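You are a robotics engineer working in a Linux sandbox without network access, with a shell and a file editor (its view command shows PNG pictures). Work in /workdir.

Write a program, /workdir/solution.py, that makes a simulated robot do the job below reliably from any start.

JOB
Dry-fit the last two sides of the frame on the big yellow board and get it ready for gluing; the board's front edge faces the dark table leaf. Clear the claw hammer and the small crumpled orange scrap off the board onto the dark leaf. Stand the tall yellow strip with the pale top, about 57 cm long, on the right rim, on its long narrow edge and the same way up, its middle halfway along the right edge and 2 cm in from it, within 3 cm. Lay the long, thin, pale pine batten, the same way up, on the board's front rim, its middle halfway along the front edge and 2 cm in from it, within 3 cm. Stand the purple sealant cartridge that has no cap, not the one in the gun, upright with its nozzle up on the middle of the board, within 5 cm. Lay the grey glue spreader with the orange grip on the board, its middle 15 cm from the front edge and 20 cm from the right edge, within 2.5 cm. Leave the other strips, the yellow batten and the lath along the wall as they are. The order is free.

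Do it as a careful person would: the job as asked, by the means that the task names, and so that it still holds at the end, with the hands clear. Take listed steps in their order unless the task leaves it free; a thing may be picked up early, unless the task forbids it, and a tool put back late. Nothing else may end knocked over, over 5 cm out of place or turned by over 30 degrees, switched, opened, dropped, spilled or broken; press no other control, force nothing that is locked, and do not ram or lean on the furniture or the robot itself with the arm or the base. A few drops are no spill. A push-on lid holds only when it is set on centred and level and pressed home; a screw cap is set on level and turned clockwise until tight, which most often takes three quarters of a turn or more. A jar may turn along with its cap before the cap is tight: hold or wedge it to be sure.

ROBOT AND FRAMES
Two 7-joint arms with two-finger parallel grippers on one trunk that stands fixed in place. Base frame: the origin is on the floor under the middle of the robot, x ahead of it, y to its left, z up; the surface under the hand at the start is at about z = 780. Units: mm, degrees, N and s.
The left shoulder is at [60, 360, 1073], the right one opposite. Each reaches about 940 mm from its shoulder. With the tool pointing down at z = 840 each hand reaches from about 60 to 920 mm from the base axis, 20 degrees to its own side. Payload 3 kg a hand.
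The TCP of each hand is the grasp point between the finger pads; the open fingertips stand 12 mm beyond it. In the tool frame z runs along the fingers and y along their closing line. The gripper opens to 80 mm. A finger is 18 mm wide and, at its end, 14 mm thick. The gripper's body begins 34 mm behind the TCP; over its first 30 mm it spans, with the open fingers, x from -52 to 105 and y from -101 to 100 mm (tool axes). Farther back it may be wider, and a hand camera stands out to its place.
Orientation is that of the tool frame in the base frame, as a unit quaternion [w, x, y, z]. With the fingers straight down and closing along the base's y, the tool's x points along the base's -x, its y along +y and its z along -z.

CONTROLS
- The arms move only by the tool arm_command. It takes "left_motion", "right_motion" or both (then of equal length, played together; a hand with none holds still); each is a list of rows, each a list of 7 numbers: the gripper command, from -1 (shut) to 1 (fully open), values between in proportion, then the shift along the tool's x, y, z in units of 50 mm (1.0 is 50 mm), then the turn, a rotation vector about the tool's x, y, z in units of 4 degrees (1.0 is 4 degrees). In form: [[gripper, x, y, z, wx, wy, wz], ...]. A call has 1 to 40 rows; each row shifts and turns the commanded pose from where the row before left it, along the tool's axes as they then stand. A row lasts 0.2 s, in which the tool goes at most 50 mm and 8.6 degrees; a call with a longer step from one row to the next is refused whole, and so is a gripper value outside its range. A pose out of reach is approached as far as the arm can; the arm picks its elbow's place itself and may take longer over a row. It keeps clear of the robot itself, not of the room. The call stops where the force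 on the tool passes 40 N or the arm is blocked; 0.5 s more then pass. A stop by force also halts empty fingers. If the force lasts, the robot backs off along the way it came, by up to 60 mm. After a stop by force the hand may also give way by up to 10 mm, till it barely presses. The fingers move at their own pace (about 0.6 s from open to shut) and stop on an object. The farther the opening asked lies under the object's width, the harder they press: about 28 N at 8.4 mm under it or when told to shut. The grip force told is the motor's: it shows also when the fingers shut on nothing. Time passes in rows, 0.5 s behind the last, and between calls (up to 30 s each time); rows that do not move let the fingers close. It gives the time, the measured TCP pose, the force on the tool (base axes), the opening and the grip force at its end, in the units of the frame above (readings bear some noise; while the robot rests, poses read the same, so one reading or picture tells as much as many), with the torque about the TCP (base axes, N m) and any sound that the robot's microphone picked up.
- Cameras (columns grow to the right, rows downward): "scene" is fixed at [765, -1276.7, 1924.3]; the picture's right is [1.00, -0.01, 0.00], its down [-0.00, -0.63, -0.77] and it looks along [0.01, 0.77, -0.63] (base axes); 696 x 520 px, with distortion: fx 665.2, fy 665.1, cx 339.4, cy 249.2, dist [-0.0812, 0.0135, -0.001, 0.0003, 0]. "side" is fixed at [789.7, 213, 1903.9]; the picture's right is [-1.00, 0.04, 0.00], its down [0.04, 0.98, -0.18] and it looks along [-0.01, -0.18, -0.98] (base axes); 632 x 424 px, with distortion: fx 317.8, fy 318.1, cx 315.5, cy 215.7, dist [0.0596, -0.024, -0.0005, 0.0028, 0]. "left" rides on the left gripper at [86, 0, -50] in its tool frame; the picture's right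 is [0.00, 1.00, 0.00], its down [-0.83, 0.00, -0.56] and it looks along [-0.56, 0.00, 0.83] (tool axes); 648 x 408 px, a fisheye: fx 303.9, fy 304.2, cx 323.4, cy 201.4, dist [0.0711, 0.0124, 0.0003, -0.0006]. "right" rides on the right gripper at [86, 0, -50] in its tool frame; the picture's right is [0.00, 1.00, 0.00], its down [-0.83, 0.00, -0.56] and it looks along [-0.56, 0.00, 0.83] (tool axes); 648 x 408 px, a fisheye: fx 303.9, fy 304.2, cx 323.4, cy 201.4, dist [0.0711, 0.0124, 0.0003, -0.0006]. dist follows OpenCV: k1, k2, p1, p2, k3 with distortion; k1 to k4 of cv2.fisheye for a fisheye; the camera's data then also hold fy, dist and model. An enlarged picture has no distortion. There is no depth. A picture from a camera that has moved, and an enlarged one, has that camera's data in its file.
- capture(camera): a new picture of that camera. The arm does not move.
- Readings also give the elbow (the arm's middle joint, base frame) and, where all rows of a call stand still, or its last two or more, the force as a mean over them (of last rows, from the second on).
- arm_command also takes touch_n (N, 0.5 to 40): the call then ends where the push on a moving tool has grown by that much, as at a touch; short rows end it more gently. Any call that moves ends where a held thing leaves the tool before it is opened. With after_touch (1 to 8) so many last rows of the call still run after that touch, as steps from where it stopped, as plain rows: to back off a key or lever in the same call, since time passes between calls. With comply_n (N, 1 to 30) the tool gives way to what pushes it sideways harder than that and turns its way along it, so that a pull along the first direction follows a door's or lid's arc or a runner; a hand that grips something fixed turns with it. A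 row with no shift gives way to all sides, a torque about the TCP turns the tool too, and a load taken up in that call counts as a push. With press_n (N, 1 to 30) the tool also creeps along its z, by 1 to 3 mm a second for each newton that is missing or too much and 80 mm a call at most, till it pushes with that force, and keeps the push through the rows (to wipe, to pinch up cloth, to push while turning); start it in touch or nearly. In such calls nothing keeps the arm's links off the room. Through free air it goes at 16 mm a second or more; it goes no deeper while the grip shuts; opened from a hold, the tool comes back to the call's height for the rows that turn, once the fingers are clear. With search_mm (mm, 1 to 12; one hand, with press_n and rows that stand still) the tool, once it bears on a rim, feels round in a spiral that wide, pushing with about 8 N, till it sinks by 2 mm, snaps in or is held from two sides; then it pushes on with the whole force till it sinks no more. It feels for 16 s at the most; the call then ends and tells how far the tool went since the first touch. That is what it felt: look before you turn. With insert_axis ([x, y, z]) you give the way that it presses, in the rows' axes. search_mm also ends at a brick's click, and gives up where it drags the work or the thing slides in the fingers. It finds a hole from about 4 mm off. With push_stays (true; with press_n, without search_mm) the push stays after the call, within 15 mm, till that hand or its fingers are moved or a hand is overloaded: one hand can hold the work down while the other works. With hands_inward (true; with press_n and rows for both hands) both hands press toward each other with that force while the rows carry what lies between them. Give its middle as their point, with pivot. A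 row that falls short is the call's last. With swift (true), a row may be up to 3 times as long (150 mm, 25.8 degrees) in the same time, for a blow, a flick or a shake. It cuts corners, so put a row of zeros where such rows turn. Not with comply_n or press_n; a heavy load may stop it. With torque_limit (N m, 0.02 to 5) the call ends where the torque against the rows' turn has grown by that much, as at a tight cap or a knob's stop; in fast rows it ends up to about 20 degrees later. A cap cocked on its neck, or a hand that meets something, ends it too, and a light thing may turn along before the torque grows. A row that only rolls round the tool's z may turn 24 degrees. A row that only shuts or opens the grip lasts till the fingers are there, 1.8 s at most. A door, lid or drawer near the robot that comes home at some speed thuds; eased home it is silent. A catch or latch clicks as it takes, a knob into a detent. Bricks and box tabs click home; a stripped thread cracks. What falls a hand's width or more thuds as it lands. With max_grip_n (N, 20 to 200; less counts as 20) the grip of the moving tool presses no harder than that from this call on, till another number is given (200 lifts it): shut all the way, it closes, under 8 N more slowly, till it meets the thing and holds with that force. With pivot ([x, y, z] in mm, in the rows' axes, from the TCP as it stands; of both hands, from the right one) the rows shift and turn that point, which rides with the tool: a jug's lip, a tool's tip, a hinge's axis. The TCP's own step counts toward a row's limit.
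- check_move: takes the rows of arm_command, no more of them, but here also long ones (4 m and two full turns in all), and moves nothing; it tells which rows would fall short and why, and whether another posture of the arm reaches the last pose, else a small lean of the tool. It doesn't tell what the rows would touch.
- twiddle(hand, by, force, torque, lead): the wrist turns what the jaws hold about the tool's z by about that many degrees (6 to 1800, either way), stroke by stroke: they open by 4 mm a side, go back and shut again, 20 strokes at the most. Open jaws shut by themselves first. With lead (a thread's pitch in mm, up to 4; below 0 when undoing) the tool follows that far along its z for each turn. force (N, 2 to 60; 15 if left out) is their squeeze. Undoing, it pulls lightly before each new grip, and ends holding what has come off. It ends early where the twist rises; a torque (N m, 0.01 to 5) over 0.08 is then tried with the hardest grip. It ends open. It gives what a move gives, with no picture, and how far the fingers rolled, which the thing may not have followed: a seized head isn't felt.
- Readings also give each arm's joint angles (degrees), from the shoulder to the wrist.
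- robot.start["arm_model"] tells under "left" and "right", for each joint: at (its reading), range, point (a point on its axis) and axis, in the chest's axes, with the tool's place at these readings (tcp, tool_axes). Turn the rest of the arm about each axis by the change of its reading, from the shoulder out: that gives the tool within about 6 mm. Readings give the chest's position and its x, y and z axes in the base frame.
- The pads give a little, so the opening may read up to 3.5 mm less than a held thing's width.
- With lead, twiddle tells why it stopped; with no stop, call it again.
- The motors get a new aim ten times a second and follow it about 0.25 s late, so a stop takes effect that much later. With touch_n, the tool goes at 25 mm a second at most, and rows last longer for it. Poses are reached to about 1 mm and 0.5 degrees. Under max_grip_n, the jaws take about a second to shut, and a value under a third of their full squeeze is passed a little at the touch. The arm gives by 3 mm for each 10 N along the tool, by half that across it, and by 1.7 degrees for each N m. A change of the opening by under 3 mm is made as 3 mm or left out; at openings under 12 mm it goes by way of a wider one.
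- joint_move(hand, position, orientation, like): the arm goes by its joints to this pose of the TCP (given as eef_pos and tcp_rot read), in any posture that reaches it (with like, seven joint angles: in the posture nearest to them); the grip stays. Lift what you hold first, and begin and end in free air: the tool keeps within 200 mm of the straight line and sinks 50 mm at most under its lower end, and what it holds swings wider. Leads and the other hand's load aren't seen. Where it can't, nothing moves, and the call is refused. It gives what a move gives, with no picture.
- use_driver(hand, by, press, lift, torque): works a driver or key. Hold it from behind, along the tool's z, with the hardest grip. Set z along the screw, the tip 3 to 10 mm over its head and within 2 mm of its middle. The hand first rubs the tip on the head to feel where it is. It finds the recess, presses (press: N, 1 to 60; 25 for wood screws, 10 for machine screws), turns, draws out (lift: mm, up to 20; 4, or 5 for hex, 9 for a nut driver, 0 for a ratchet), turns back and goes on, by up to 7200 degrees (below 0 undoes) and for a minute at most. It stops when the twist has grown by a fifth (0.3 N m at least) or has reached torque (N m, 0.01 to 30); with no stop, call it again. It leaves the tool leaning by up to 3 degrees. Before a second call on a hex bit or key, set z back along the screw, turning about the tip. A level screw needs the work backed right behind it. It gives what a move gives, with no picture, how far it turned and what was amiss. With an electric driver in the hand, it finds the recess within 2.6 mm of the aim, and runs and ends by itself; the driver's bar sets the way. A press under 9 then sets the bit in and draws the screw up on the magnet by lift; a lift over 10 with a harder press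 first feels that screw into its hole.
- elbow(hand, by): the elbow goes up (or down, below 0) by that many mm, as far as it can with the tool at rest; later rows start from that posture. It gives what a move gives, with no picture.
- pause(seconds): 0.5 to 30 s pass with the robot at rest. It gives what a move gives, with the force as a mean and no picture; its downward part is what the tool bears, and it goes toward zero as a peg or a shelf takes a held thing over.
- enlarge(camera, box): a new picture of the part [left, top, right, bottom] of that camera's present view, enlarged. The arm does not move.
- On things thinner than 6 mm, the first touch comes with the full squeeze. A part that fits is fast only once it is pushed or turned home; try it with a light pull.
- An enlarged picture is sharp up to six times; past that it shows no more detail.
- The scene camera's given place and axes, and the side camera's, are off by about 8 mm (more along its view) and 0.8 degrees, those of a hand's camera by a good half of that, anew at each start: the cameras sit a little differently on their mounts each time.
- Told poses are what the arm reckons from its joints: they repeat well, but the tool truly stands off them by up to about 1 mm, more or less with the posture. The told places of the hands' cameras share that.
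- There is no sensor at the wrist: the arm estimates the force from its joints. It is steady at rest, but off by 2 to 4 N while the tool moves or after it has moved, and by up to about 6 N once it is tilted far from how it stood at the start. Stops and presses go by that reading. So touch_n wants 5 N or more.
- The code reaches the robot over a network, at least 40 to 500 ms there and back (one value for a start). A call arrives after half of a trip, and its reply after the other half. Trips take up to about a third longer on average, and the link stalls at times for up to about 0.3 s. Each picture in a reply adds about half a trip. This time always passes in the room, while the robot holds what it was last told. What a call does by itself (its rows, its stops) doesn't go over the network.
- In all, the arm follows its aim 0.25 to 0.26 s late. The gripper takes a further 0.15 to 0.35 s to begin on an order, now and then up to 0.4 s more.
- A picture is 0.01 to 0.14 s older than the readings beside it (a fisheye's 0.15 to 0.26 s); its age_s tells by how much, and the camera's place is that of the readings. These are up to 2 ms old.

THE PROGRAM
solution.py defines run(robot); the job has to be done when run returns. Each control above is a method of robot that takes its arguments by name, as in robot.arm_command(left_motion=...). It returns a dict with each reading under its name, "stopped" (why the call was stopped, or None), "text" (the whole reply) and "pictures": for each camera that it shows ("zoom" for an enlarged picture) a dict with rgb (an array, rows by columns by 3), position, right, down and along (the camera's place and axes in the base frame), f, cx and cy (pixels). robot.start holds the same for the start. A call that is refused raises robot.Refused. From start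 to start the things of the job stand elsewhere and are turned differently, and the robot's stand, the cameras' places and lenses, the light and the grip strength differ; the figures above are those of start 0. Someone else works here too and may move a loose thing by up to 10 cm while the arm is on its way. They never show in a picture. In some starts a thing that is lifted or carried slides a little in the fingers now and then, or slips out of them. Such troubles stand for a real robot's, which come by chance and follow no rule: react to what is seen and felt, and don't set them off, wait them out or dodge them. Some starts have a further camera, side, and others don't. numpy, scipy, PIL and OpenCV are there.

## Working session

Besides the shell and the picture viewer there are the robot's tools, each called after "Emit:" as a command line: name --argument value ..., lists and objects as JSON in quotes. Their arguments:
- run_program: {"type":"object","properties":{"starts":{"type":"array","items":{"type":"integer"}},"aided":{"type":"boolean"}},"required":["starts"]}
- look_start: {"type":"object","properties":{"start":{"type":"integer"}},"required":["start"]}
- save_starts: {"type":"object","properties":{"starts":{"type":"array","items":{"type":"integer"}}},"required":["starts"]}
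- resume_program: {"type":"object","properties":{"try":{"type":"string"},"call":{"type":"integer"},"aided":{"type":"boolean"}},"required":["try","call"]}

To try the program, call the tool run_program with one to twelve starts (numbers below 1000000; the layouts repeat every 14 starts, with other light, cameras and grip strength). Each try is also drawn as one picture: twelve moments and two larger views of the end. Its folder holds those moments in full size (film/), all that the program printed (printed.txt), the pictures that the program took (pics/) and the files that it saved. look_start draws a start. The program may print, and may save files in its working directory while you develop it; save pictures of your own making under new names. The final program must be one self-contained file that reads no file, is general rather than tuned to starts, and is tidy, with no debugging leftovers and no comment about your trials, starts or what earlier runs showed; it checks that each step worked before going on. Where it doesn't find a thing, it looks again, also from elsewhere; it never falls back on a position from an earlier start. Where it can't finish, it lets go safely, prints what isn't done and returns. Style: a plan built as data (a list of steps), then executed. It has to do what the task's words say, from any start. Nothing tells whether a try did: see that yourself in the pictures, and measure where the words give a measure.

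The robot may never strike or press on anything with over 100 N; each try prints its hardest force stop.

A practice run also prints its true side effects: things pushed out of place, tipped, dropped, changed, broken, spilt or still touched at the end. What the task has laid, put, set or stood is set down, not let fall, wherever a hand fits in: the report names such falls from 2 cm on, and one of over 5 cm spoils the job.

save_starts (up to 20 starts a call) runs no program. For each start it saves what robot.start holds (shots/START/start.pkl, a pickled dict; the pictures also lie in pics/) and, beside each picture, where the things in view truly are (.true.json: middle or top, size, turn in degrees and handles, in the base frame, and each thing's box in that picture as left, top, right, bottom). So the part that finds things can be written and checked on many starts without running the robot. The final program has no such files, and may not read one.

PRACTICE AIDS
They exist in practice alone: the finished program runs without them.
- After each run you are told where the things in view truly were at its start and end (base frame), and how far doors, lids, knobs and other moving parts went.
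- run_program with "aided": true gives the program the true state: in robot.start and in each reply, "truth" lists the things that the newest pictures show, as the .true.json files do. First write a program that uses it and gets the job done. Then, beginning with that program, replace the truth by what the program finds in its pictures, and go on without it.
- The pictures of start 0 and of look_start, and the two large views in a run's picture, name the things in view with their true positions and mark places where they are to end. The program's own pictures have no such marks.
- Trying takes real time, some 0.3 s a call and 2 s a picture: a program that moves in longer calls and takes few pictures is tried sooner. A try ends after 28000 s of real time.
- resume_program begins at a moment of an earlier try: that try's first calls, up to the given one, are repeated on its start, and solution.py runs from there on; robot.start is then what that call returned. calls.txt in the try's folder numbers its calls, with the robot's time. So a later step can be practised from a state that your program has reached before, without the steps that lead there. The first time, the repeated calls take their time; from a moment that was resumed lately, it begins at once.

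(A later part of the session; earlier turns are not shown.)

```bash
cd /workdir/dev; cat p2_arms.py
```

```text
# ---------------------------------------------------------------- the arms

UPPER_ARM, FOREARM, FOREARM_BEND = 326.6, 392.8, 12.1
WRIST_BEHIND, WRIST_ASIDE = 207.0, 88.0
CAMERA_IN_TOOL = np.array([86.0, 0.0, -50.0])
TRAVEL_Z = TABLE_Z + 150
HAND_BALLS = np.array([(0, y, -55, 21) for y in range(-80, 81, 20)]
                      + [(-36, 0, -60, 19), (95, 0, -68, 21), (0, 0, -140, 46)], float)


class Trouble(Exception):
    """A move did not go as planned; the step looks again and starts over."""


class Arms:
    """Moves the hands along lists of poses and tells which poses they can take."""

    def __init__(self, robot):
        self.robot = robot
        self.reading = robot.start
        self.opening, self.busy = dict.fromkeys(HANDS, 80.0), None
        self.shoulder, self.roll_range, self.aim = {}, {}, {}
        for hand in HANDS:
            model = robot.start["arm_model"][hand]
            self.shoulder[hand] = np.add(robot.start["chest position"], model["point"][0])
            self.roll_range[hand] = model["range"][6]
            roll = SIDE[hand] * self.reading[hand + "_joint angles"][6]
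            self.aim[hand] = Pose(0, 0, 0, roll, 0)

    def width(self, hand):
        return self.reading[hand + "_width"]

    def frame(self, hand):
        w, x, y, z = self.reading[hand + "_tcp_rot"]
        return np.array(self.reading[hand + "_eef_pos"]), Rotation.from_quat([x, y, z, w]).as_matrix()

    def pose(self, hand):
        position, rotation = self.frame(hand)
        last = self.aim[hand].yaw
        yaw = last + wrap(bearing(rotation[:, 1]) - 90 - last)
        return Pose(*position, yaw, bearing((-rotation[2, 2], -rotation[2, 0])))

    def outward(self, hand, xy):
        return bearing(np.asarray(xy) - self.shoulder[hand][:2])

    def nearest_first(self, xy):
        """The hands, first the one that is best placed to look at a point."""
        return sorted(HANDS, key=lambda hand: np.linalg.norm(xy - self.shoulder[hand][:2]) - 120 * (hand == self.busy))

    def posture(self, hand, pose):
        """The wrist's place, how far it is from full stretch, and its bend and roll, elbow up."""
        rotation = pose.rotation
        axis = rotation[:, 2]
        behind = pose.xyz - WRIST_BEHIND * axis - self.shoulder[hand]
        forearm = out = unit(np.array([behind[0], behind[1], 0.0]))
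        for _ in range(5):
            aside = unit(forearm - (forearm @ axis) * axis)
            wrist = behind - WRIST_ASIDE * (aside if aside @ out > -0.3 else -aside)
            span = np.linalg.norm(wrist)
            cosine = (span ** 2 + FOREARM ** 2 - UPPER_ARM ** 2) / (2 * span * FOREARM)
            dip = np.degrees(np.arccos(np.clip(cosine, -1, 1)) - np.arcsin(wrist[2] / span)) + FOREARM_BEND
            level, drop = heading(dip)
            forearm = np.array([*(level * unit(wrist[:2])), -drop])
        bend = np.degrees(np.arccos(np.clip(forearm @ axis, -1, 1))) * (1 if aside @ out > -0.3 else -1)
        wound = pose.yaw - bearing(out)
        roll = wound + wrap(-bearing((-aside @ rotation[:, 0], aside @ rotation[:, 1])) - wound)
        return wrist + self.shoulder[hand], UPPER_ARM + FOREARM - span, bend, SIDE[hand] * roll

    def windings(self, hand, pose, slack=8.0):
        """The pose in each winding of the wrist that the arm can take with that much reach to spare."""
        if np.linalg.norm(pose.xyz - self.shoulder[hand]) > UPPER_ARM + FOREARM + WRIST_BEHIND + 20:
            return []
        _, spare, bend, roll = self.posture(hand, pose)
        low, high = self.roll_range[hand]
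        return [pose._replace(yaw=pose.yaw + turn) for turn in (-720, -360, 0, 360, 720)
                if slack <= spare < 460 and 12 < bend < 150 and low + 12 < roll + SIDE[hand] * turn < high - 12]

    def can_take(self, hand, pose, slack=8.0):
        return pose in self.windings(hand, pose, slack)

    def columns(self, hand, pose, opening):
        """The fingers, hand and wrist as columns (x, y, radius, bottom)."""
        fingers = [(0, s * (opening / 2 + 7), 4, 9) for s in (-1, 1)]
        balls = np.vstack([fingers, HAND_BALLS])
        centres = np.vstack([pose.xyz + balls[:, :3] @ pose.rotation.T, self.posture(hand, pose)[0]])
        radii = np.append(balls[:, 3], 62)
        return np.column_stack([centres[:, :2], radii, centres[:, 2] - radii])

    def _rows(self, hand, poses, step, turn):
        position, rotation = self.frame(hand)
        grip = self.opening[hand] / 40 - 1
        rows = []
        for pose in subdivide([self.pose(hand), *poses], step, turn):
            shift = rotation.T @ (pose.xyz - position)
            twist = Rotation.from_matrix(rotation.T @ pose.rotation).as_rotvec(degrees=True)
            rows.append([float(value) for value in (grip, *shift / 50, *twist / 4)])
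            position, rotation = pose.xyz, pose.rotation
        return rows

    def confirms(self, hand, poses):
        """Whether the robot itself finds the whole way in reach."""
        try:
            reply = self.robot.check_move(**{hand + "_motion": self._rows(hand, poses, 900, 35)})
        except self.robot.Refused:
            return False
        return "fall short" not in reply["text"]

    def _command(self, hand, rows, **options):
        try:
            self.reading = self.robot.arm_command(**{hand + "_motion": rows}, **options)
        except self.robot.Refused as refusal:
            raise Trouble(f"a move was refused: {refusal}") from None
        return self.reading["stopped"]

    def move(self, hand, *poses, step=45.0, turn=7.5, **options):
        """Goes through the poses; returns why it stopped early, or None."""
        poses = subdivide([self.pose(hand), *poses], step * 0.9, turn * 0.9)
        for first in range(0, len(poses), 30):
            part = poses[first:first + 30]
            rows = self._rows(hand, part, step * 1.1, turn * 1.1)
            stopped = self._command(hand, rows[:40], **options)
            self.aim[hand] = part[self.nearest(hand, part)]
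            if stopped:
                return stopped
        return None

    def _miss(self, hand, pose):
        position, rotation = self.frame(hand)
        angle = np.degrees(Rotation.from_matrix(rotation.T @ pose.rotation).magnitude())
        return np.linalg.norm(position - pose.xyz) + 2 * angle

    def nearest(self, hand, poses):
        """The index of the pose that the hand is nearest to."""
        return int(np.argmin([self._miss(hand, pose) for pose in poses]))

    def go(self, hand, *poses, **options):
        """A move that has to arrive."""
        stopped = self.move(hand, *poses, **options)
        if stopped or self._miss(hand, poses[-1]) > 15:
            raise Trouble(f"the {hand} hand did not arrive ({stopped or 'out of reach'})")

    def grip(self, hand, opening, **options):
        self.opening[hand] = float(np.clip(opening, 0, 80))
        self._command(hand, [[self.opening[hand] / 40 - 1, 0, 0, 0, 0, 0, 0]] * 3, **options)

    def way_to(self, hand, goal):
        """Poses that take an empty hand up, over and down to the goal."""
        start = self.pose(hand)
        high = [pose._replace(z=max(pose.z, TRAVEL_Z)) for pose in (start, goal)]
        over = subdivide(high, 120, 40)
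        return [self.eased(hand, pose) for pose in [high[0], *over[:-1]]] + [high[1], goal]

    def eased(self, hand, pose):
        """A pose near this one that the arm can take."""
        out = heading(self.outward(hand, pose[:2]))
        for lean, shift in itertools.product((1.0, 0.6, 0.3, 0.0), (0, -20, 20, -50, 50, -100, 100)):
            eased = pose.shifted(*(shift * out))._replace(tilt=lean * pose.tilt)
            if self.can_take(hand, eased, 2.0):
                return eased
        return pose

    def travel(self, hand, goal):
        """Parks the other hand and takes this one, wide open, to the goal."""
        self.park(HANDS[1 - HANDS.index(hand)])
        self.opening[hand], self.busy = 80.0, hand
        self.go(hand, *self.way_to(hand, goal))

    def park(self, hand):
        now = self.pose(hand)
        spot = self.shoulder[hand][:2] + (330, 290 * SIDE[hand])
        if np.linalg.norm(now.xyz[:2] - spot) > 30:
            out = self.outward(hand, spot)
            wound = np.clip(SIDE[hand] * (now.yaw - out), -180, 90)
            self.go(hand, *self.way_to(hand, Pose(*spot, TABLE_Z + 280, out + SIDE[hand] * wound, 0)))
```

```bash
cd /workdir/dev; cat p4_plan.py
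```

```text
# ---------------------------------------------------------------- choosing a carry

LOW, OVER, HIGH = (10,), (36, 54), (75, 125)     # lifts above the board; a low carry goes around all things


class Grip(NamedTuple):
    point: tuple       # in the thing's frame
    turn: float        # of the hand against the thing
    tilt: float

    def place(self, pose):
        """Where a thing is that a hand at this pose holds so."""
        return Place(pose.x, pose.y, pose.yaw - self.turn).at(*-self.point)


class Carry(NamedTuple):
    cost: float
    hand: str
    grip: Grip
    pick: Pose
    put: Pose
    target: Place
    route: tuple = ()  # from the lifted thing to above its target
    away: tuple = ()   # of the open hand afterwards

    @property
    def manner(self):
        return self.hand, self.grip.turn, self.grip.tilt

    @property
    def upright(self):
        return self.put.tilt > 60

    def aimed(self, place, planned):
        """The same carry, begun on a thing that lies a little off the place it was planned for."""
        place = place._replace(yaw=planned.yaw + wrap(place.yaw - planned.yaw, 180))
        shift = place.to_base(self.grip.point) - planned.to_base(self.grip.point)
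        pick, lifted = (pose.shifted(*shift) for pose in (self.pick, self.route[0]))
        return self._replace(pick=pick, route=[lifted, *self.route[1:]])


class Bench:
    """What is known of the board, the leaf and the things, and the carries that this allows."""

    def __init__(self, arms, board, leaf_edge):
        self.arms, self.board, self.leaf_edge = arms, board, leaf_edge
        self.places = {}

    def support(self, xy):
        u, v = self.board.to_own(xy)
        return BOARD_Z if abs(u) < -FRONT and abs(v) < -RIGHT else TABLE_Z

    def on_leaf(self, thing, place, margin):
        columns = thing.columns(place, 0)
        u = self.board.to_own(columns[:, :2])[:, 0] - (self.leaf_edge - LEAF_WIDTH / 2)
        return (np.abs(u) + columns[:, 2]).max() < LEAF_WIDTH / 2 - margin

    def meets(self, thing, place, goal):
        if isinstance(goal, OnLeaf):
            return self.on_leaf(thing, place, 3)
        if isinstance(goal, Upright):
            return False
        aligned = goal.turn is None or abs(wrap(place.yaw - self.board.yaw - goal.turn, 180)) < 2.5
        return aligned and np.linalg.norm(place.xy - self.board.to_base(goal[:2])) < goal.within

    def may_hold(self, thing, xy):
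        """Whether the thing's middle can be at these points: over the board, the leaf or the bench
        between them, and for the tools also close beside the board's right edge."""
        u, v = np.moveaxis(self.board.to_own(xy), -1, 0)
        aside = {CARTRIDGE: 230, SPREADER: 300, SCRAP: 10}.get(thing, 100)
        on_leaf = (u < self.leaf_edge) & (u > self.leaf_edge - LEAF_WIDTH)
        return on_leaf | ((u >= self.leaf_edge) & (u < -FRONT) & (v > RIGHT - aside) & (v < -RIGHT - 30))

    def columns(self, things):
        places = [(thing, self.places[thing]) for thing in things]
        return np.vstack([np.zeros((0, 4))]
                         + [thing.columns(place, self.support(place.xy) + thing.height) for thing, place in places])

    def obstacles(self, but):
        return self.columns([thing for thing in self.places if thing is not but])

    def beyond(self, columns):
        """How far columns reach out of the free room: over the board or in front of it."""
        (u, v), radius = self.board.to_own(columns[:, :2]).T, columns[:, 2]
        beside = np.minimum(np.abs(v) + radius + RIGHT + 5, np.maximum(u + radius - FRONT + 25, RIGHT - 170 - v))
        beside = np.where(columns[:, 3] > TABLE_Z + 115, 0, beside)
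        return max(beside.max(), (u + radius + FRONT).max(), (190 - columns[:, 0]).max(), 0)

    def hand_at(self, thing, place, grip):
        xy = place.to_base(grip.point)
        cosine, sine = heading(abs(grip.tilt))
        height = max(thing.grip_z, 12 * cosine + 8 * sine + 1.5)
        return Pose(*xy, self.support(place.xy) + height, place.yaw + grip.turn, grip.tilt)

    def free(self, thing, spots):
        others = self.obstacles(thing)
        return [(place, cost) for place, cost in spots if gap(thing.columns(place, TABLE_Z), others) > 35]

    def in_the_way(self, thing, goal):
        """The other things that lie where this one is to go."""
        if isinstance(goal, OnLeaf):
            return []
        room = thing.columns(self.board.at(goal.u, goal.v, getattr(goal, "turn", 0) or 0), TABLE_Z)
        if isinstance(goal, Upright):
            room = np.array([[*self.board.to_base(goal[:2]), CARTRIDGE_RADIUS, TABLE_Z]])
        return [other for other, place in self.places.items()
                if other is not thing and gap(room, other.columns(place, BOARD_Z + 50)) < 14]

    def leaf_spots(self, thing, goal):
        middle = self.board.to_own((self.board.x, goal.y))[1]
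        spots = [(self.board.at(self.leaf_edge - LEAF_WIDTH / 2 + du, middle + dv, turn), abs(du) / 25 + abs(dv) / 30)
                 for du in (0, -40, 40) for dv in (0, -60, 60, -130, 130, 220) for turn in goal.turns]
        return self.free(thing, [(place, cost) for place, cost in spots if self.on_leaf(thing, place, 15)])

    def relay_spots(self, thing):
        """Free places between the two arms, each with how much worse it is than the best."""
        middle = self.board.to_own((self.board.x, 0))[1]
        spots = [(self.board.at(u, middle + dv, turn + flip), abs(u + 100) / 40 + abs(dv) / 40)
                 for u in (-20, -60, -100, -140) for dv in range(-60, 181, 40)
                 for turn in range(-15, 91, 15) for flip in range(0, thing.period, 180)]
        inside = [(place, cost) for place, cost in spots if not self.beyond(thing.columns(place, TABLE_Z))]
        return self.free(thing, inside) + self.leaf_spots(thing, OnLeaf(100, (90, 270)))

    def targets(self, thing, goal, hand):
        """Places that would meet the goal, each with how much worse it is than the best."""
        if isinstance(goal, Place):
            return [(goal._replace(yaw=goal.yaw + turn), 0) for turn in range(0, 360, int(thing.period))]
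        if isinstance(goal, OnLeaf):
            return self.leaf_spots(thing, goal)
        if isinstance(goal, OnBoard):
            turns = ANY_TURN if goal.turn is None else (goal.turn, goal.turn + 180)
            return [(self.board.at(goal.u, goal.v, turn), 0) for turn in turns]
        middle = self.board.to_base(goal[:2])
        out = self.arms.outward(hand, middle)
        return [(Place(*(middle - back * heading(out)), out - SIDE[hand] * aside), abs(aside - 45) / 5)
                for aside in (45, 55, 35) for back in (140, 190) if SIDE[hand] * middle[1] > 0]

    def picks(self, thing, place):
        """The grips that a hand can take on the thing at that place: (cost, hand, grip, pose)."""
        others, picks = self.obstacles(thing), []
        for hand, (shift, cost), skew, flip, tilt in itertools.product(
                HANDS, thing.grip_shifts, thing.skews, (0, 180), thing.tilts):
            grip = Grip(thing.grip_at + shift * heading(skew), skew + flip,
                        -tilt if thing is CARTRIDGE and flip else tilt)
            for pose in self.arms.windings(hand, self.hand_at(thing, place, grip), 0):
                room = gap(self.arms.columns(hand, pose, thing.opening), others)
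                if room > -6:
                    picks.append((cost + abs(tilt) / 8 + abs(skew) / 8 + max(0, 8 - room) + self.strain(hand, pose)
                                  + abs(pose.yaw - self.arms.aim[hand].yaw) / 200, hand, grip, pose))
        return sorted(picks, key=lambda pick: pick[0])

    def strain(self, hand, pose):
        return max(0, 20 - self.arms.posture(hand, pose)[1]) * 0.4

    def options(self, thing, picks, goal, most):
        """The best pairs of a pick and a put, as carries without a route."""
        others, options = self.obstacles(thing), []
        targets = {hand: self.targets(thing, goal, hand) for hand in HANDS}
        pairs = [(cost + worse + abs(wrap(target.yaw + grip.turn - pick.yaw)) / 90, hand, grip, pick, target)
                 for cost, hand, grip, pick in picks for target, worse in targets[hand]
                 if not (isinstance(goal, Upright) and grip.turn)]
        for cost, hand, grip, pick, target in sorted(pairs, key=lambda pair: pair[0]):
            for put in self.arms.windings(hand, self.hand_at(thing, target, grip), 5):
                if isinstance(goal, Upright) or gap(self.arms.columns(hand, put, thing.opening), others) > 3:
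                    swing = max(0, abs(put.yaw - pick.yaw) - 180) / 20
                    options.append(Carry(cost + swing + self.strain(hand, put), hand, grip, pick, put, target))
            if len(options) >= most:
                break
        return sorted(options, key=lambda option: option.cost)

    def choose(self, thing, goal, banned):
        """The best carry to the goal or to a spot from which the goal is easier; None if there is none."""
        place = self.places[thing]
        u, v = self.board.to_own(place.xy)
        if thing is CARTRIDGE and v < RIGHT and u > -20:
            return self.drawing(place, banned)
        picks = [pick for pick in self.picks(thing, place) if (pick[1], *pick[2][1:]) not in banned]
        for lifts in ([LOW], [LOW, OVER, HIGH]) if thing is STRIP else ([LOW, OVER, HIGH],):
            carry = self.direct_or_relayed(thing, picks, goal, lifts)
            if carry:
                return carry
        return None

    def direct_or_relayed(self, thing, picks, goal, lifts):
        place = self.places[thing]
        direct = self.routed(thing, place, goal, self.options(thing, picks, goal, 40), lifts)
        if direct and direct.cost < max(8, picks[0][0] + 6):
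            return direct
        relays = []
        for spot, cost in sorted(self.relay_spots(thing), key=lambda spot: spot[1]):
            there = np.linalg.norm(spot.xy - place.xy) > 40 and self.options(thing, picks, spot, 8)
            onward = there and self.options(thing, self.picks(thing, spot), goal, 8)
            if onward:
                relays.append((cost + there[0].cost + onward[0].cost, spot, there, onward))
            if len(relays) >= 24:
                break
        for cost, spot, there, onward in sorted(relays, key=lambda relay: relay[0]):
            if direct and direct.cost < cost + 4:
                break
            carry = self.routed(thing, spot, goal, onward, lifts) and self.routed(thing, place, spot, there, lifts)
            if carry:
                return carry
        return direct

    def drawing(self, place, banned):
        """Slides the cartridge by its front end out of the clutter beside the board."""
        target = place.at(85, 0)
        for hand, flip, tilt in itertools.product(HANDS[::-1], (180, 0), (0, 8, 15)):
            grip = Grip(np.array([86.0, 0.0]), flip, tilt)
            for pick in self.arms.windings(hand, self.hand_at(CARTRIDGE, place, grip), 15):
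                put = pick.shifted(*(target.xy - place.xy))
                carry = Carry(0, hand, grip, pick, put, target, [pick.shifted(dz=3), put.shifted(dz=3)],
                              [put.shifted(dz=70)])
                if carry.manner not in banned:
                    return carry
        return None

    def routed(self, thing, place, goal, options, lifts):
        """The first of the options that has a clear route, a low one if there is any."""
        for heights, carry in itertools.product(lifts, options):
            route = self.route(thing, place, carry, heights)
            if route:
                carry = carry._replace(route=route, away=[carry.put.shifted(dz=70)])
                carry = self.raised(carry, goal) if isinstance(goal, Upright) else carry
                if carry:
                    return carry
        return None

    def route(self, thing, place, carry, lifts):
        """The lowest clear way between the two poses of the hand that holds the thing."""
        hand, grip, pick = carry.hand, carry.grip, carry.pick
        others, rest = self.obstacles(thing), self.support(place.xy)

        def load(pose):
            return thing.columns(grip.place(pose), TABLE_Z if lifts is LOW else pose.z - pick.z + rest)

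        def clear(route):
            ends = [load(route[0]), load(route[-1])]
            room = min(8, *(gap(end, others) - 1 for end in ends))
            reach = max(self.beyond(end) for end in ends) + 1
            fine = subdivide(route, 35, 7)
            return (all(self.beyond(load(pose)) <= reach and gap(load(pose), others) >= room for pose in fine)
                    and all(self.arms.can_take(hand, pose, 0)
                            and gap(self.arms.columns(hand, pose, 40), others) > 0 for pose in fine))

        inward = unit(self.board.xy - pick.xyz[:2]) * (6 if self.beyond(load(pick)) > 0 else 0)
        for lift in lifts:
            z = pick.z - rest + BOARD_Z + lift
            first, last = pick.shifted(*inward)._replace(z=z), carry.put._replace(z=z)
            for between in self.detours(first, last):
                if clear([first, *between, last]):
                    return [first, *between, last]
        return None

    def detours(self, first, last):
        """Lists of poses to go by: none, or by a lane along the board's front or over the board."""
        yield []
        (_, v0), (_, v1) = self.board.to_own([first[:2], last[:2]])
        inside = np.clip(v0, -200, 200)
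        for u in (FRONT - 90, FRONT - 150, FRONT - 30, FRONT + 120):
            for vs in ([v0], [v1], [inside], [v0, v1], [inside, v1]):
                for yaw in (first.yaw, last.yaw):
                    yield [Pose(*self.board.to_base((u, v)), first.z, turn, first.tilt)
                           for v, turn in zip(vs, (yaw, last.yaw))]

    def raised(self, carry, goal):
        """The carry, ended by swinging the cartridge upright with its base kept low over the board."""
        lying, below = carry.route[-1], carry.grip.point[0] - CARTRIDGE_BASE
        ahead = heading(lying.yaw)
        spot = self.board.to_base(goal[:2]) - (CARTRIDGE.grip_z - CARTRIDGE_RADIUS) * ahead
        swing = []
        for angle in range(15, 91, 15):
            cosine, sine = heading(angle)
            xy = lying.xyz[:2] + (spot - lying.xyz[:2]) * angle / 90
            z = BOARD_Z + 22 + below * sine + CARTRIDGE.grip_z * cosine
            swing.append(Pose(*xy, z, lying.yaw, lying.tilt + angle))
        put = swing[-1].shifted(dz=-22)
        away = [put.shifted(*(-60 * ahead), 12), put.shifted(*(-170 * ahead), 60)]
        others = self.obstacles(CARTRIDGE)
        if all(self.arms.can_take(carry.hand, pose) and gap(self.arms.columns(carry.hand, pose, 80), others) > 5
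               for pose in [*swing, put, *away]):
            return carry._replace(route=carry.route + swing, put=put, away=away, target=self.board.at(goal.u, goal.v))
        return None
```

```bash
cd /workdir/dev; cat p5_job.py; cat fake.py
```

```text
# ---------------------------------------------------------------- doing the job

OVERVIEWS = [   # hand, point of the board's frame, turn of the hand, height of the camera
    [("left", (-320, -200), 0, 360), ("left", (0, 80), 180, 470),
     ("right", (-320, -380), 0, 360), ("right", (0, -300), 180, 470)],
    [("right", (-400, -680), 0, 400), ("right", (-120, -380), 180, 400),
     ("left", (-120, -100), 180, 400), ("left", (-380, 380), 0, 400)],
]


class Job:
    """Carries out the steps, each as a loop of looking and carrying."""
    TRIES = 12

    def __init__(self, robot):
        self.arms = Arms(robot)
        self.eyes = Eyes(robot, self.arms)
        self.bench = None
        self.done = {}

    def view(self, hand, xy, yaws, height):
        """Takes the hand's camera over a point, as near as it gets, and a picture from there."""
        arms = self.arms
        xy = np.array([xy[0], SIDE[hand] * max(SIDE[hand] * xy[1], -230)])
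        out, now = heading(arms.outward(hand, xy)), arms.pose(hand).yaw
        for back, yaw in itertools.product((0, 40, 80, 130, 190, 260, -40, -80, -130), yaws):
            tilt = -30 + max(bearing((height, back * out @ heading(yaw))), -10)
            pose = Pose(*(xy - back * out), TABLE_Z + height, yaw, tilt)
            poses = arms.windings(hand, pose.shifted(*(-pose.rotation @ CAMERA_IN_TOOL)), 15)
            if poses:
                with contextlib.suppress(Trouble):      # a picture from short of that pose serves too
                    arms.travel(hand, min(poses, key=lambda pose: abs(pose.yaw - now)))
                break
        return self.eyes.picture(hand)

    def overview(self, board, views):
        return [self.view(hand, board.to_base(point), [board.yaw + turn], height) for hand, point, turn, height in views]

    def survey(self):
        """Finds the board, the leaf and the things."""
        ahead = Place(750, 0, 0)
        guess = rough_board(self.eyes.fixed_pictures(), ahead, 500) or ahead
        for _ in range(4):
            pictures = self.overview(guess, OVERVIEWS[0])
            board = rough_board(pictures, guess, 250)
            if board and np.linalg.norm(board.xy - guess.xy) < 60:
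                break
            guess = board or rough_board(self.eyes.fixed_pictures(), ahead, 500) or ahead
        if not board:
            raise Trouble("the board was not found")
        self.bench = Bench(self.arms, *self.eyes.measure(pictures, board))
        for thing in THINGS:
            place = self.eyes.find(thing, pictures, self.bench)
            if place:
                self.bench.places[thing] = place
        for thing in THINGS:
            if thing not in self.bench.places:
                self.locate(thing)

    def look(self, thing, hand, near):
        """The thing's place as a hand sees it from above, with the whole of it in view."""
        now = self.arms.pose(hand).yaw
        yaws = [near.yaw + turn for turn in ((90, 270) if thing.extent > 100 else ANY_TURN)]
        picture = self.view(hand, near.xy, sorted(yaws, key=lambda yaw: abs(wrap(yaw - now))), 260 + thing.extent / 2.5)
        return self.eyes.find(thing, [picture], self.bench, near)

    def locate(self, thing):
        """Finds the thing anew: around its last place, by either hand, and then all over the bench."""
        bench = self.bench
        last, place = bench.places.pop(thing, None), None
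        for hand in self.arms.nearest_first(last.xy) if last else ():
            place = place or self.look(thing, hand, last)
        for views in OVERVIEWS:
            place = place or self.eyes.find(thing, self.overview(bench.board, views), bench)
        if place and not (last and np.linalg.norm(place.xy - last.xy) < 30):
            place = self.look(thing, self.arms.nearest_first(place.xy)[0], place) or place
        if place:
            bench.places[thing] = place
        return place

    def do(self, step):
        self.done[step.text] = False
        self.done[step.text] = self.achieve(step)
        return self.done[step.text]

    def achieve(self, step):
        """Brings the step's thing to its goal; returns whether it was seen there."""
        thing, goal, bench = step.thing, step.goal, self.bench
        doubted, banned = None, set()
        for _ in range(self.TRIES):
            for earlier in step.holding:
                if self.done.get(earlier.text):
                    self.do(earlier)
            place = self.locate(thing)
            if not place or bench.meets(thing, place, goal):
                return bool(place)
            if not all(self.achieve(Step("make room", other, OnLeaf(bench.places[other].y, ANY_TURN)))
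                       for other in bench.in_the_way(thing, goal)):
                return False
            carry = self.plan(thing, goal, banned)
            if not carry:
                return False
            try:
                close = self.eyes.still_at(thing, self.eyes.picture(carry.hand), bench, place)
                if not close and not (doubted and np.linalg.norm(doubted.xy - place.xy) < 10):
                    doubted = place
                    continue
                doubted = None
                self.carry_out(thing, carry.aimed(close, place) if close else carry)
                if carry.upright and self.eyes.standing(self.eyes.picture(carry.hand), carry.target.xy, goal.within):
                    return True
            except Trouble as trouble:
                print(f"Trying again to {step.text}: {trouble}.")
                self.let_go(carry.hand)
        return False

    def plan(self, thing, goal, banned):
        """The best carry that the robot itself finds in reach; the hand is left above its pick."""
        arms = self.arms
        for _ in range(8):
            carry = self.bench.choose(thing, goal, banned)
            if not carry:
                break
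            with contextlib.suppress(Trouble):
                arms.travel(carry.hand, arms.eased(carry.hand, carry.pick.shifted(dz=100)))
                if arms.confirms(carry.hand, [carry.pick, *carry.route, carry.put, *carry.away]):
                    banned.clear()
                    return carry
            banned.add(carry.manner)
        return None

    def holds(self, hand, thing):
        return self.arms.opening[hand] == 0 and thing.held[0] < self.arms.width(hand) < thing.held[1]

    def carry_out(self, thing, carry):
        """Picks the thing up and sets it down at its target, or back where it was if the way is barred."""
        arms, hand = self.arms, carry.hand
        self.pick_up(thing, hand, carry.pick)
        try:
            for poses, step in ((carry.route[:1], 8), (carry.route[1:], 20)):
                arms.go(hand, *poses, step=step, turn=4)
                if not self.holds(hand, thing):
                    raise Trouble(f"the {thing.name} slipped")
            self.set_down(thing, hand, carry.put, 50 if carry.upright else 14)
        except Trouble:
            if self.holds(hand, thing):
                way = subdivide([carry.pick, *carry.route], 20, 4)
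                arms.move(hand, *way[arms.nearest(hand, way)::-1], step=20, turn=4)
                self.set_down(thing, hand, carry.pick, 14)
            else:
                self.bench.places[thing] = carry.grip.place(arms.pose(hand))
            raise
        self.bench.places[thing] = carry.target
        if carry.upright:
            arms.grip(hand, 80)
        arms.go(hand, *carry.away, step=25)

    def pick_up(self, thing, hand, pick):
        arms = self.arms
        arms.opening[hand] = thing.opening
        arms.go(hand, pick.shifted(dz=min(thing.height + 5, 35)), step=15)
        arms.move(hand, pick, step=3.5, touch_n=8)
        if arms.pose(hand).z > pick.z + 5:
            raise Trouble("the fingers met something")
        arms.grip(hand, 0)
        if not self.holds(hand, thing):
            raise Trouble(f"the fingers missed the {thing.name}")

    def set_down(self, thing, hand, pose, beyond):
        """Lowers the thing till it bears, at most that far beyond the pose, and eases the fingers off it."""
        arms = self.arms
        for _ in range(4):
            before = arms.pose(hand).z
            arms.move(hand, pose.shifted(dz=0 if thing is SCRAP else -beyond), step=2.5, touch_n=7)
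            if not pose.z + 4 < arms.pose(hand).z < before - 2:
                break
        held = arms.width(hand)
        arms.grip(hand, held + 7)
        arms.grip(hand, held + 24)

    def let_go(self, hand):
        """Lowers whatever the hand still holds till it bears, opens the hand and lifts it clear."""
        arms = self.arms
        with contextlib.suppress(Trouble):
            if arms.opening[hand] == 0 and arms.width(hand) > 5:
                arms.move(hand, arms.pose(hand)._replace(z=TABLE_Z), step=2.5, touch_n=7)
            arms.grip(hand, max(arms.opening[hand], arms.width(hand) + 24))
            arms.move(hand, arms.pose(hand).shifted(dz=70), step=20)


def run(robot):
    job = Job(robot)
    try:
        job.survey()
        for step in PLAN:
            job.do(step)
    except Trouble as trouble:
        print(f"Stopped: {trouble}.")
    for hand in HANDS:
        with contextlib.suppress(Trouble):
            job.arms.park(hand)
    for step in PLAN:
        print(f"{'Done' if job.done.get(step.text) else 'NOT DONE'}: {step.text}.")
# kinematic stand-in for the robot, to try the planner off line
import sys, time; sys.path.insert(0,'/workdir/dev')
from truth import *
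exec(open('/workdir/dev/p1_head.py').read()+open('/workdir/dev/p2_arms.py').read()+open('/workdir/dev/p3_aided.py').read()+open('/workdir/dev/p4_plan.py').read())
def setup(s):
    class R:
        start=start(s); Refused=KeyError
        def check_move(self,**k): 
            n=len(list(k.values())[0]); 
            if n>40: print('TOO MANY ROWS',n)
            return {'text':'ok'}
    R.start['truth']=list(truth(s).values())
    r=R(); A=Arms(r); E=Eyes(r); b=Bench(A,E.rough_board(),-315.)
    for th in (HAMMER, STRIP, BATTEN, CARTRIDGE, SPREADER, SCRAP): b.places[th]=E.find(th,[],b)
    return b
if __name__=='__main__':
  for s in map(int,sys.argv[1:]):
    b=setup(s); print('start',s,b.board)
    for st in PLAN:
        for i in range(3):
            if b.meets(st.thing,b.places[st.thing],st.goal): break
            t=time.time(); c=b.choose(st.thing,st.goal,set()); relay=c and not c.upright and not b.meets(st.thing,c.target,st.goal)
            I=lambda p:np.round(p).astype(int).tolist()
            print('  ',st.thing.name,'relay' if relay else '',c and (round(float(c.cost),1),c.hand,I(c.pick),len(c.route),int(c.route[0].z-c.pick.z),I(c.put), 'off',int(np.linalg.norm(c.pick.xyz[:2]-b.places[st.thing].xy))),'%.1fs'%(time.time()-t))
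            if not c: break
            b.places[st.thing]=c.target; b.arms.aim[c.hand]=c.put
            if c.upright: break
```

```bash
cd /workdir/dev; (python fake.py 0 1 2 3 4 5 6 > /tmp/f1.txt 2>&1 &  python fake.py 7 8 9 10 11 12 13 > /tmp/f2.txt 2>&1; wait); cat /tmp/f1.txt /tmp/f2.txt | cut -c1-170
```

```text
(no output)
```

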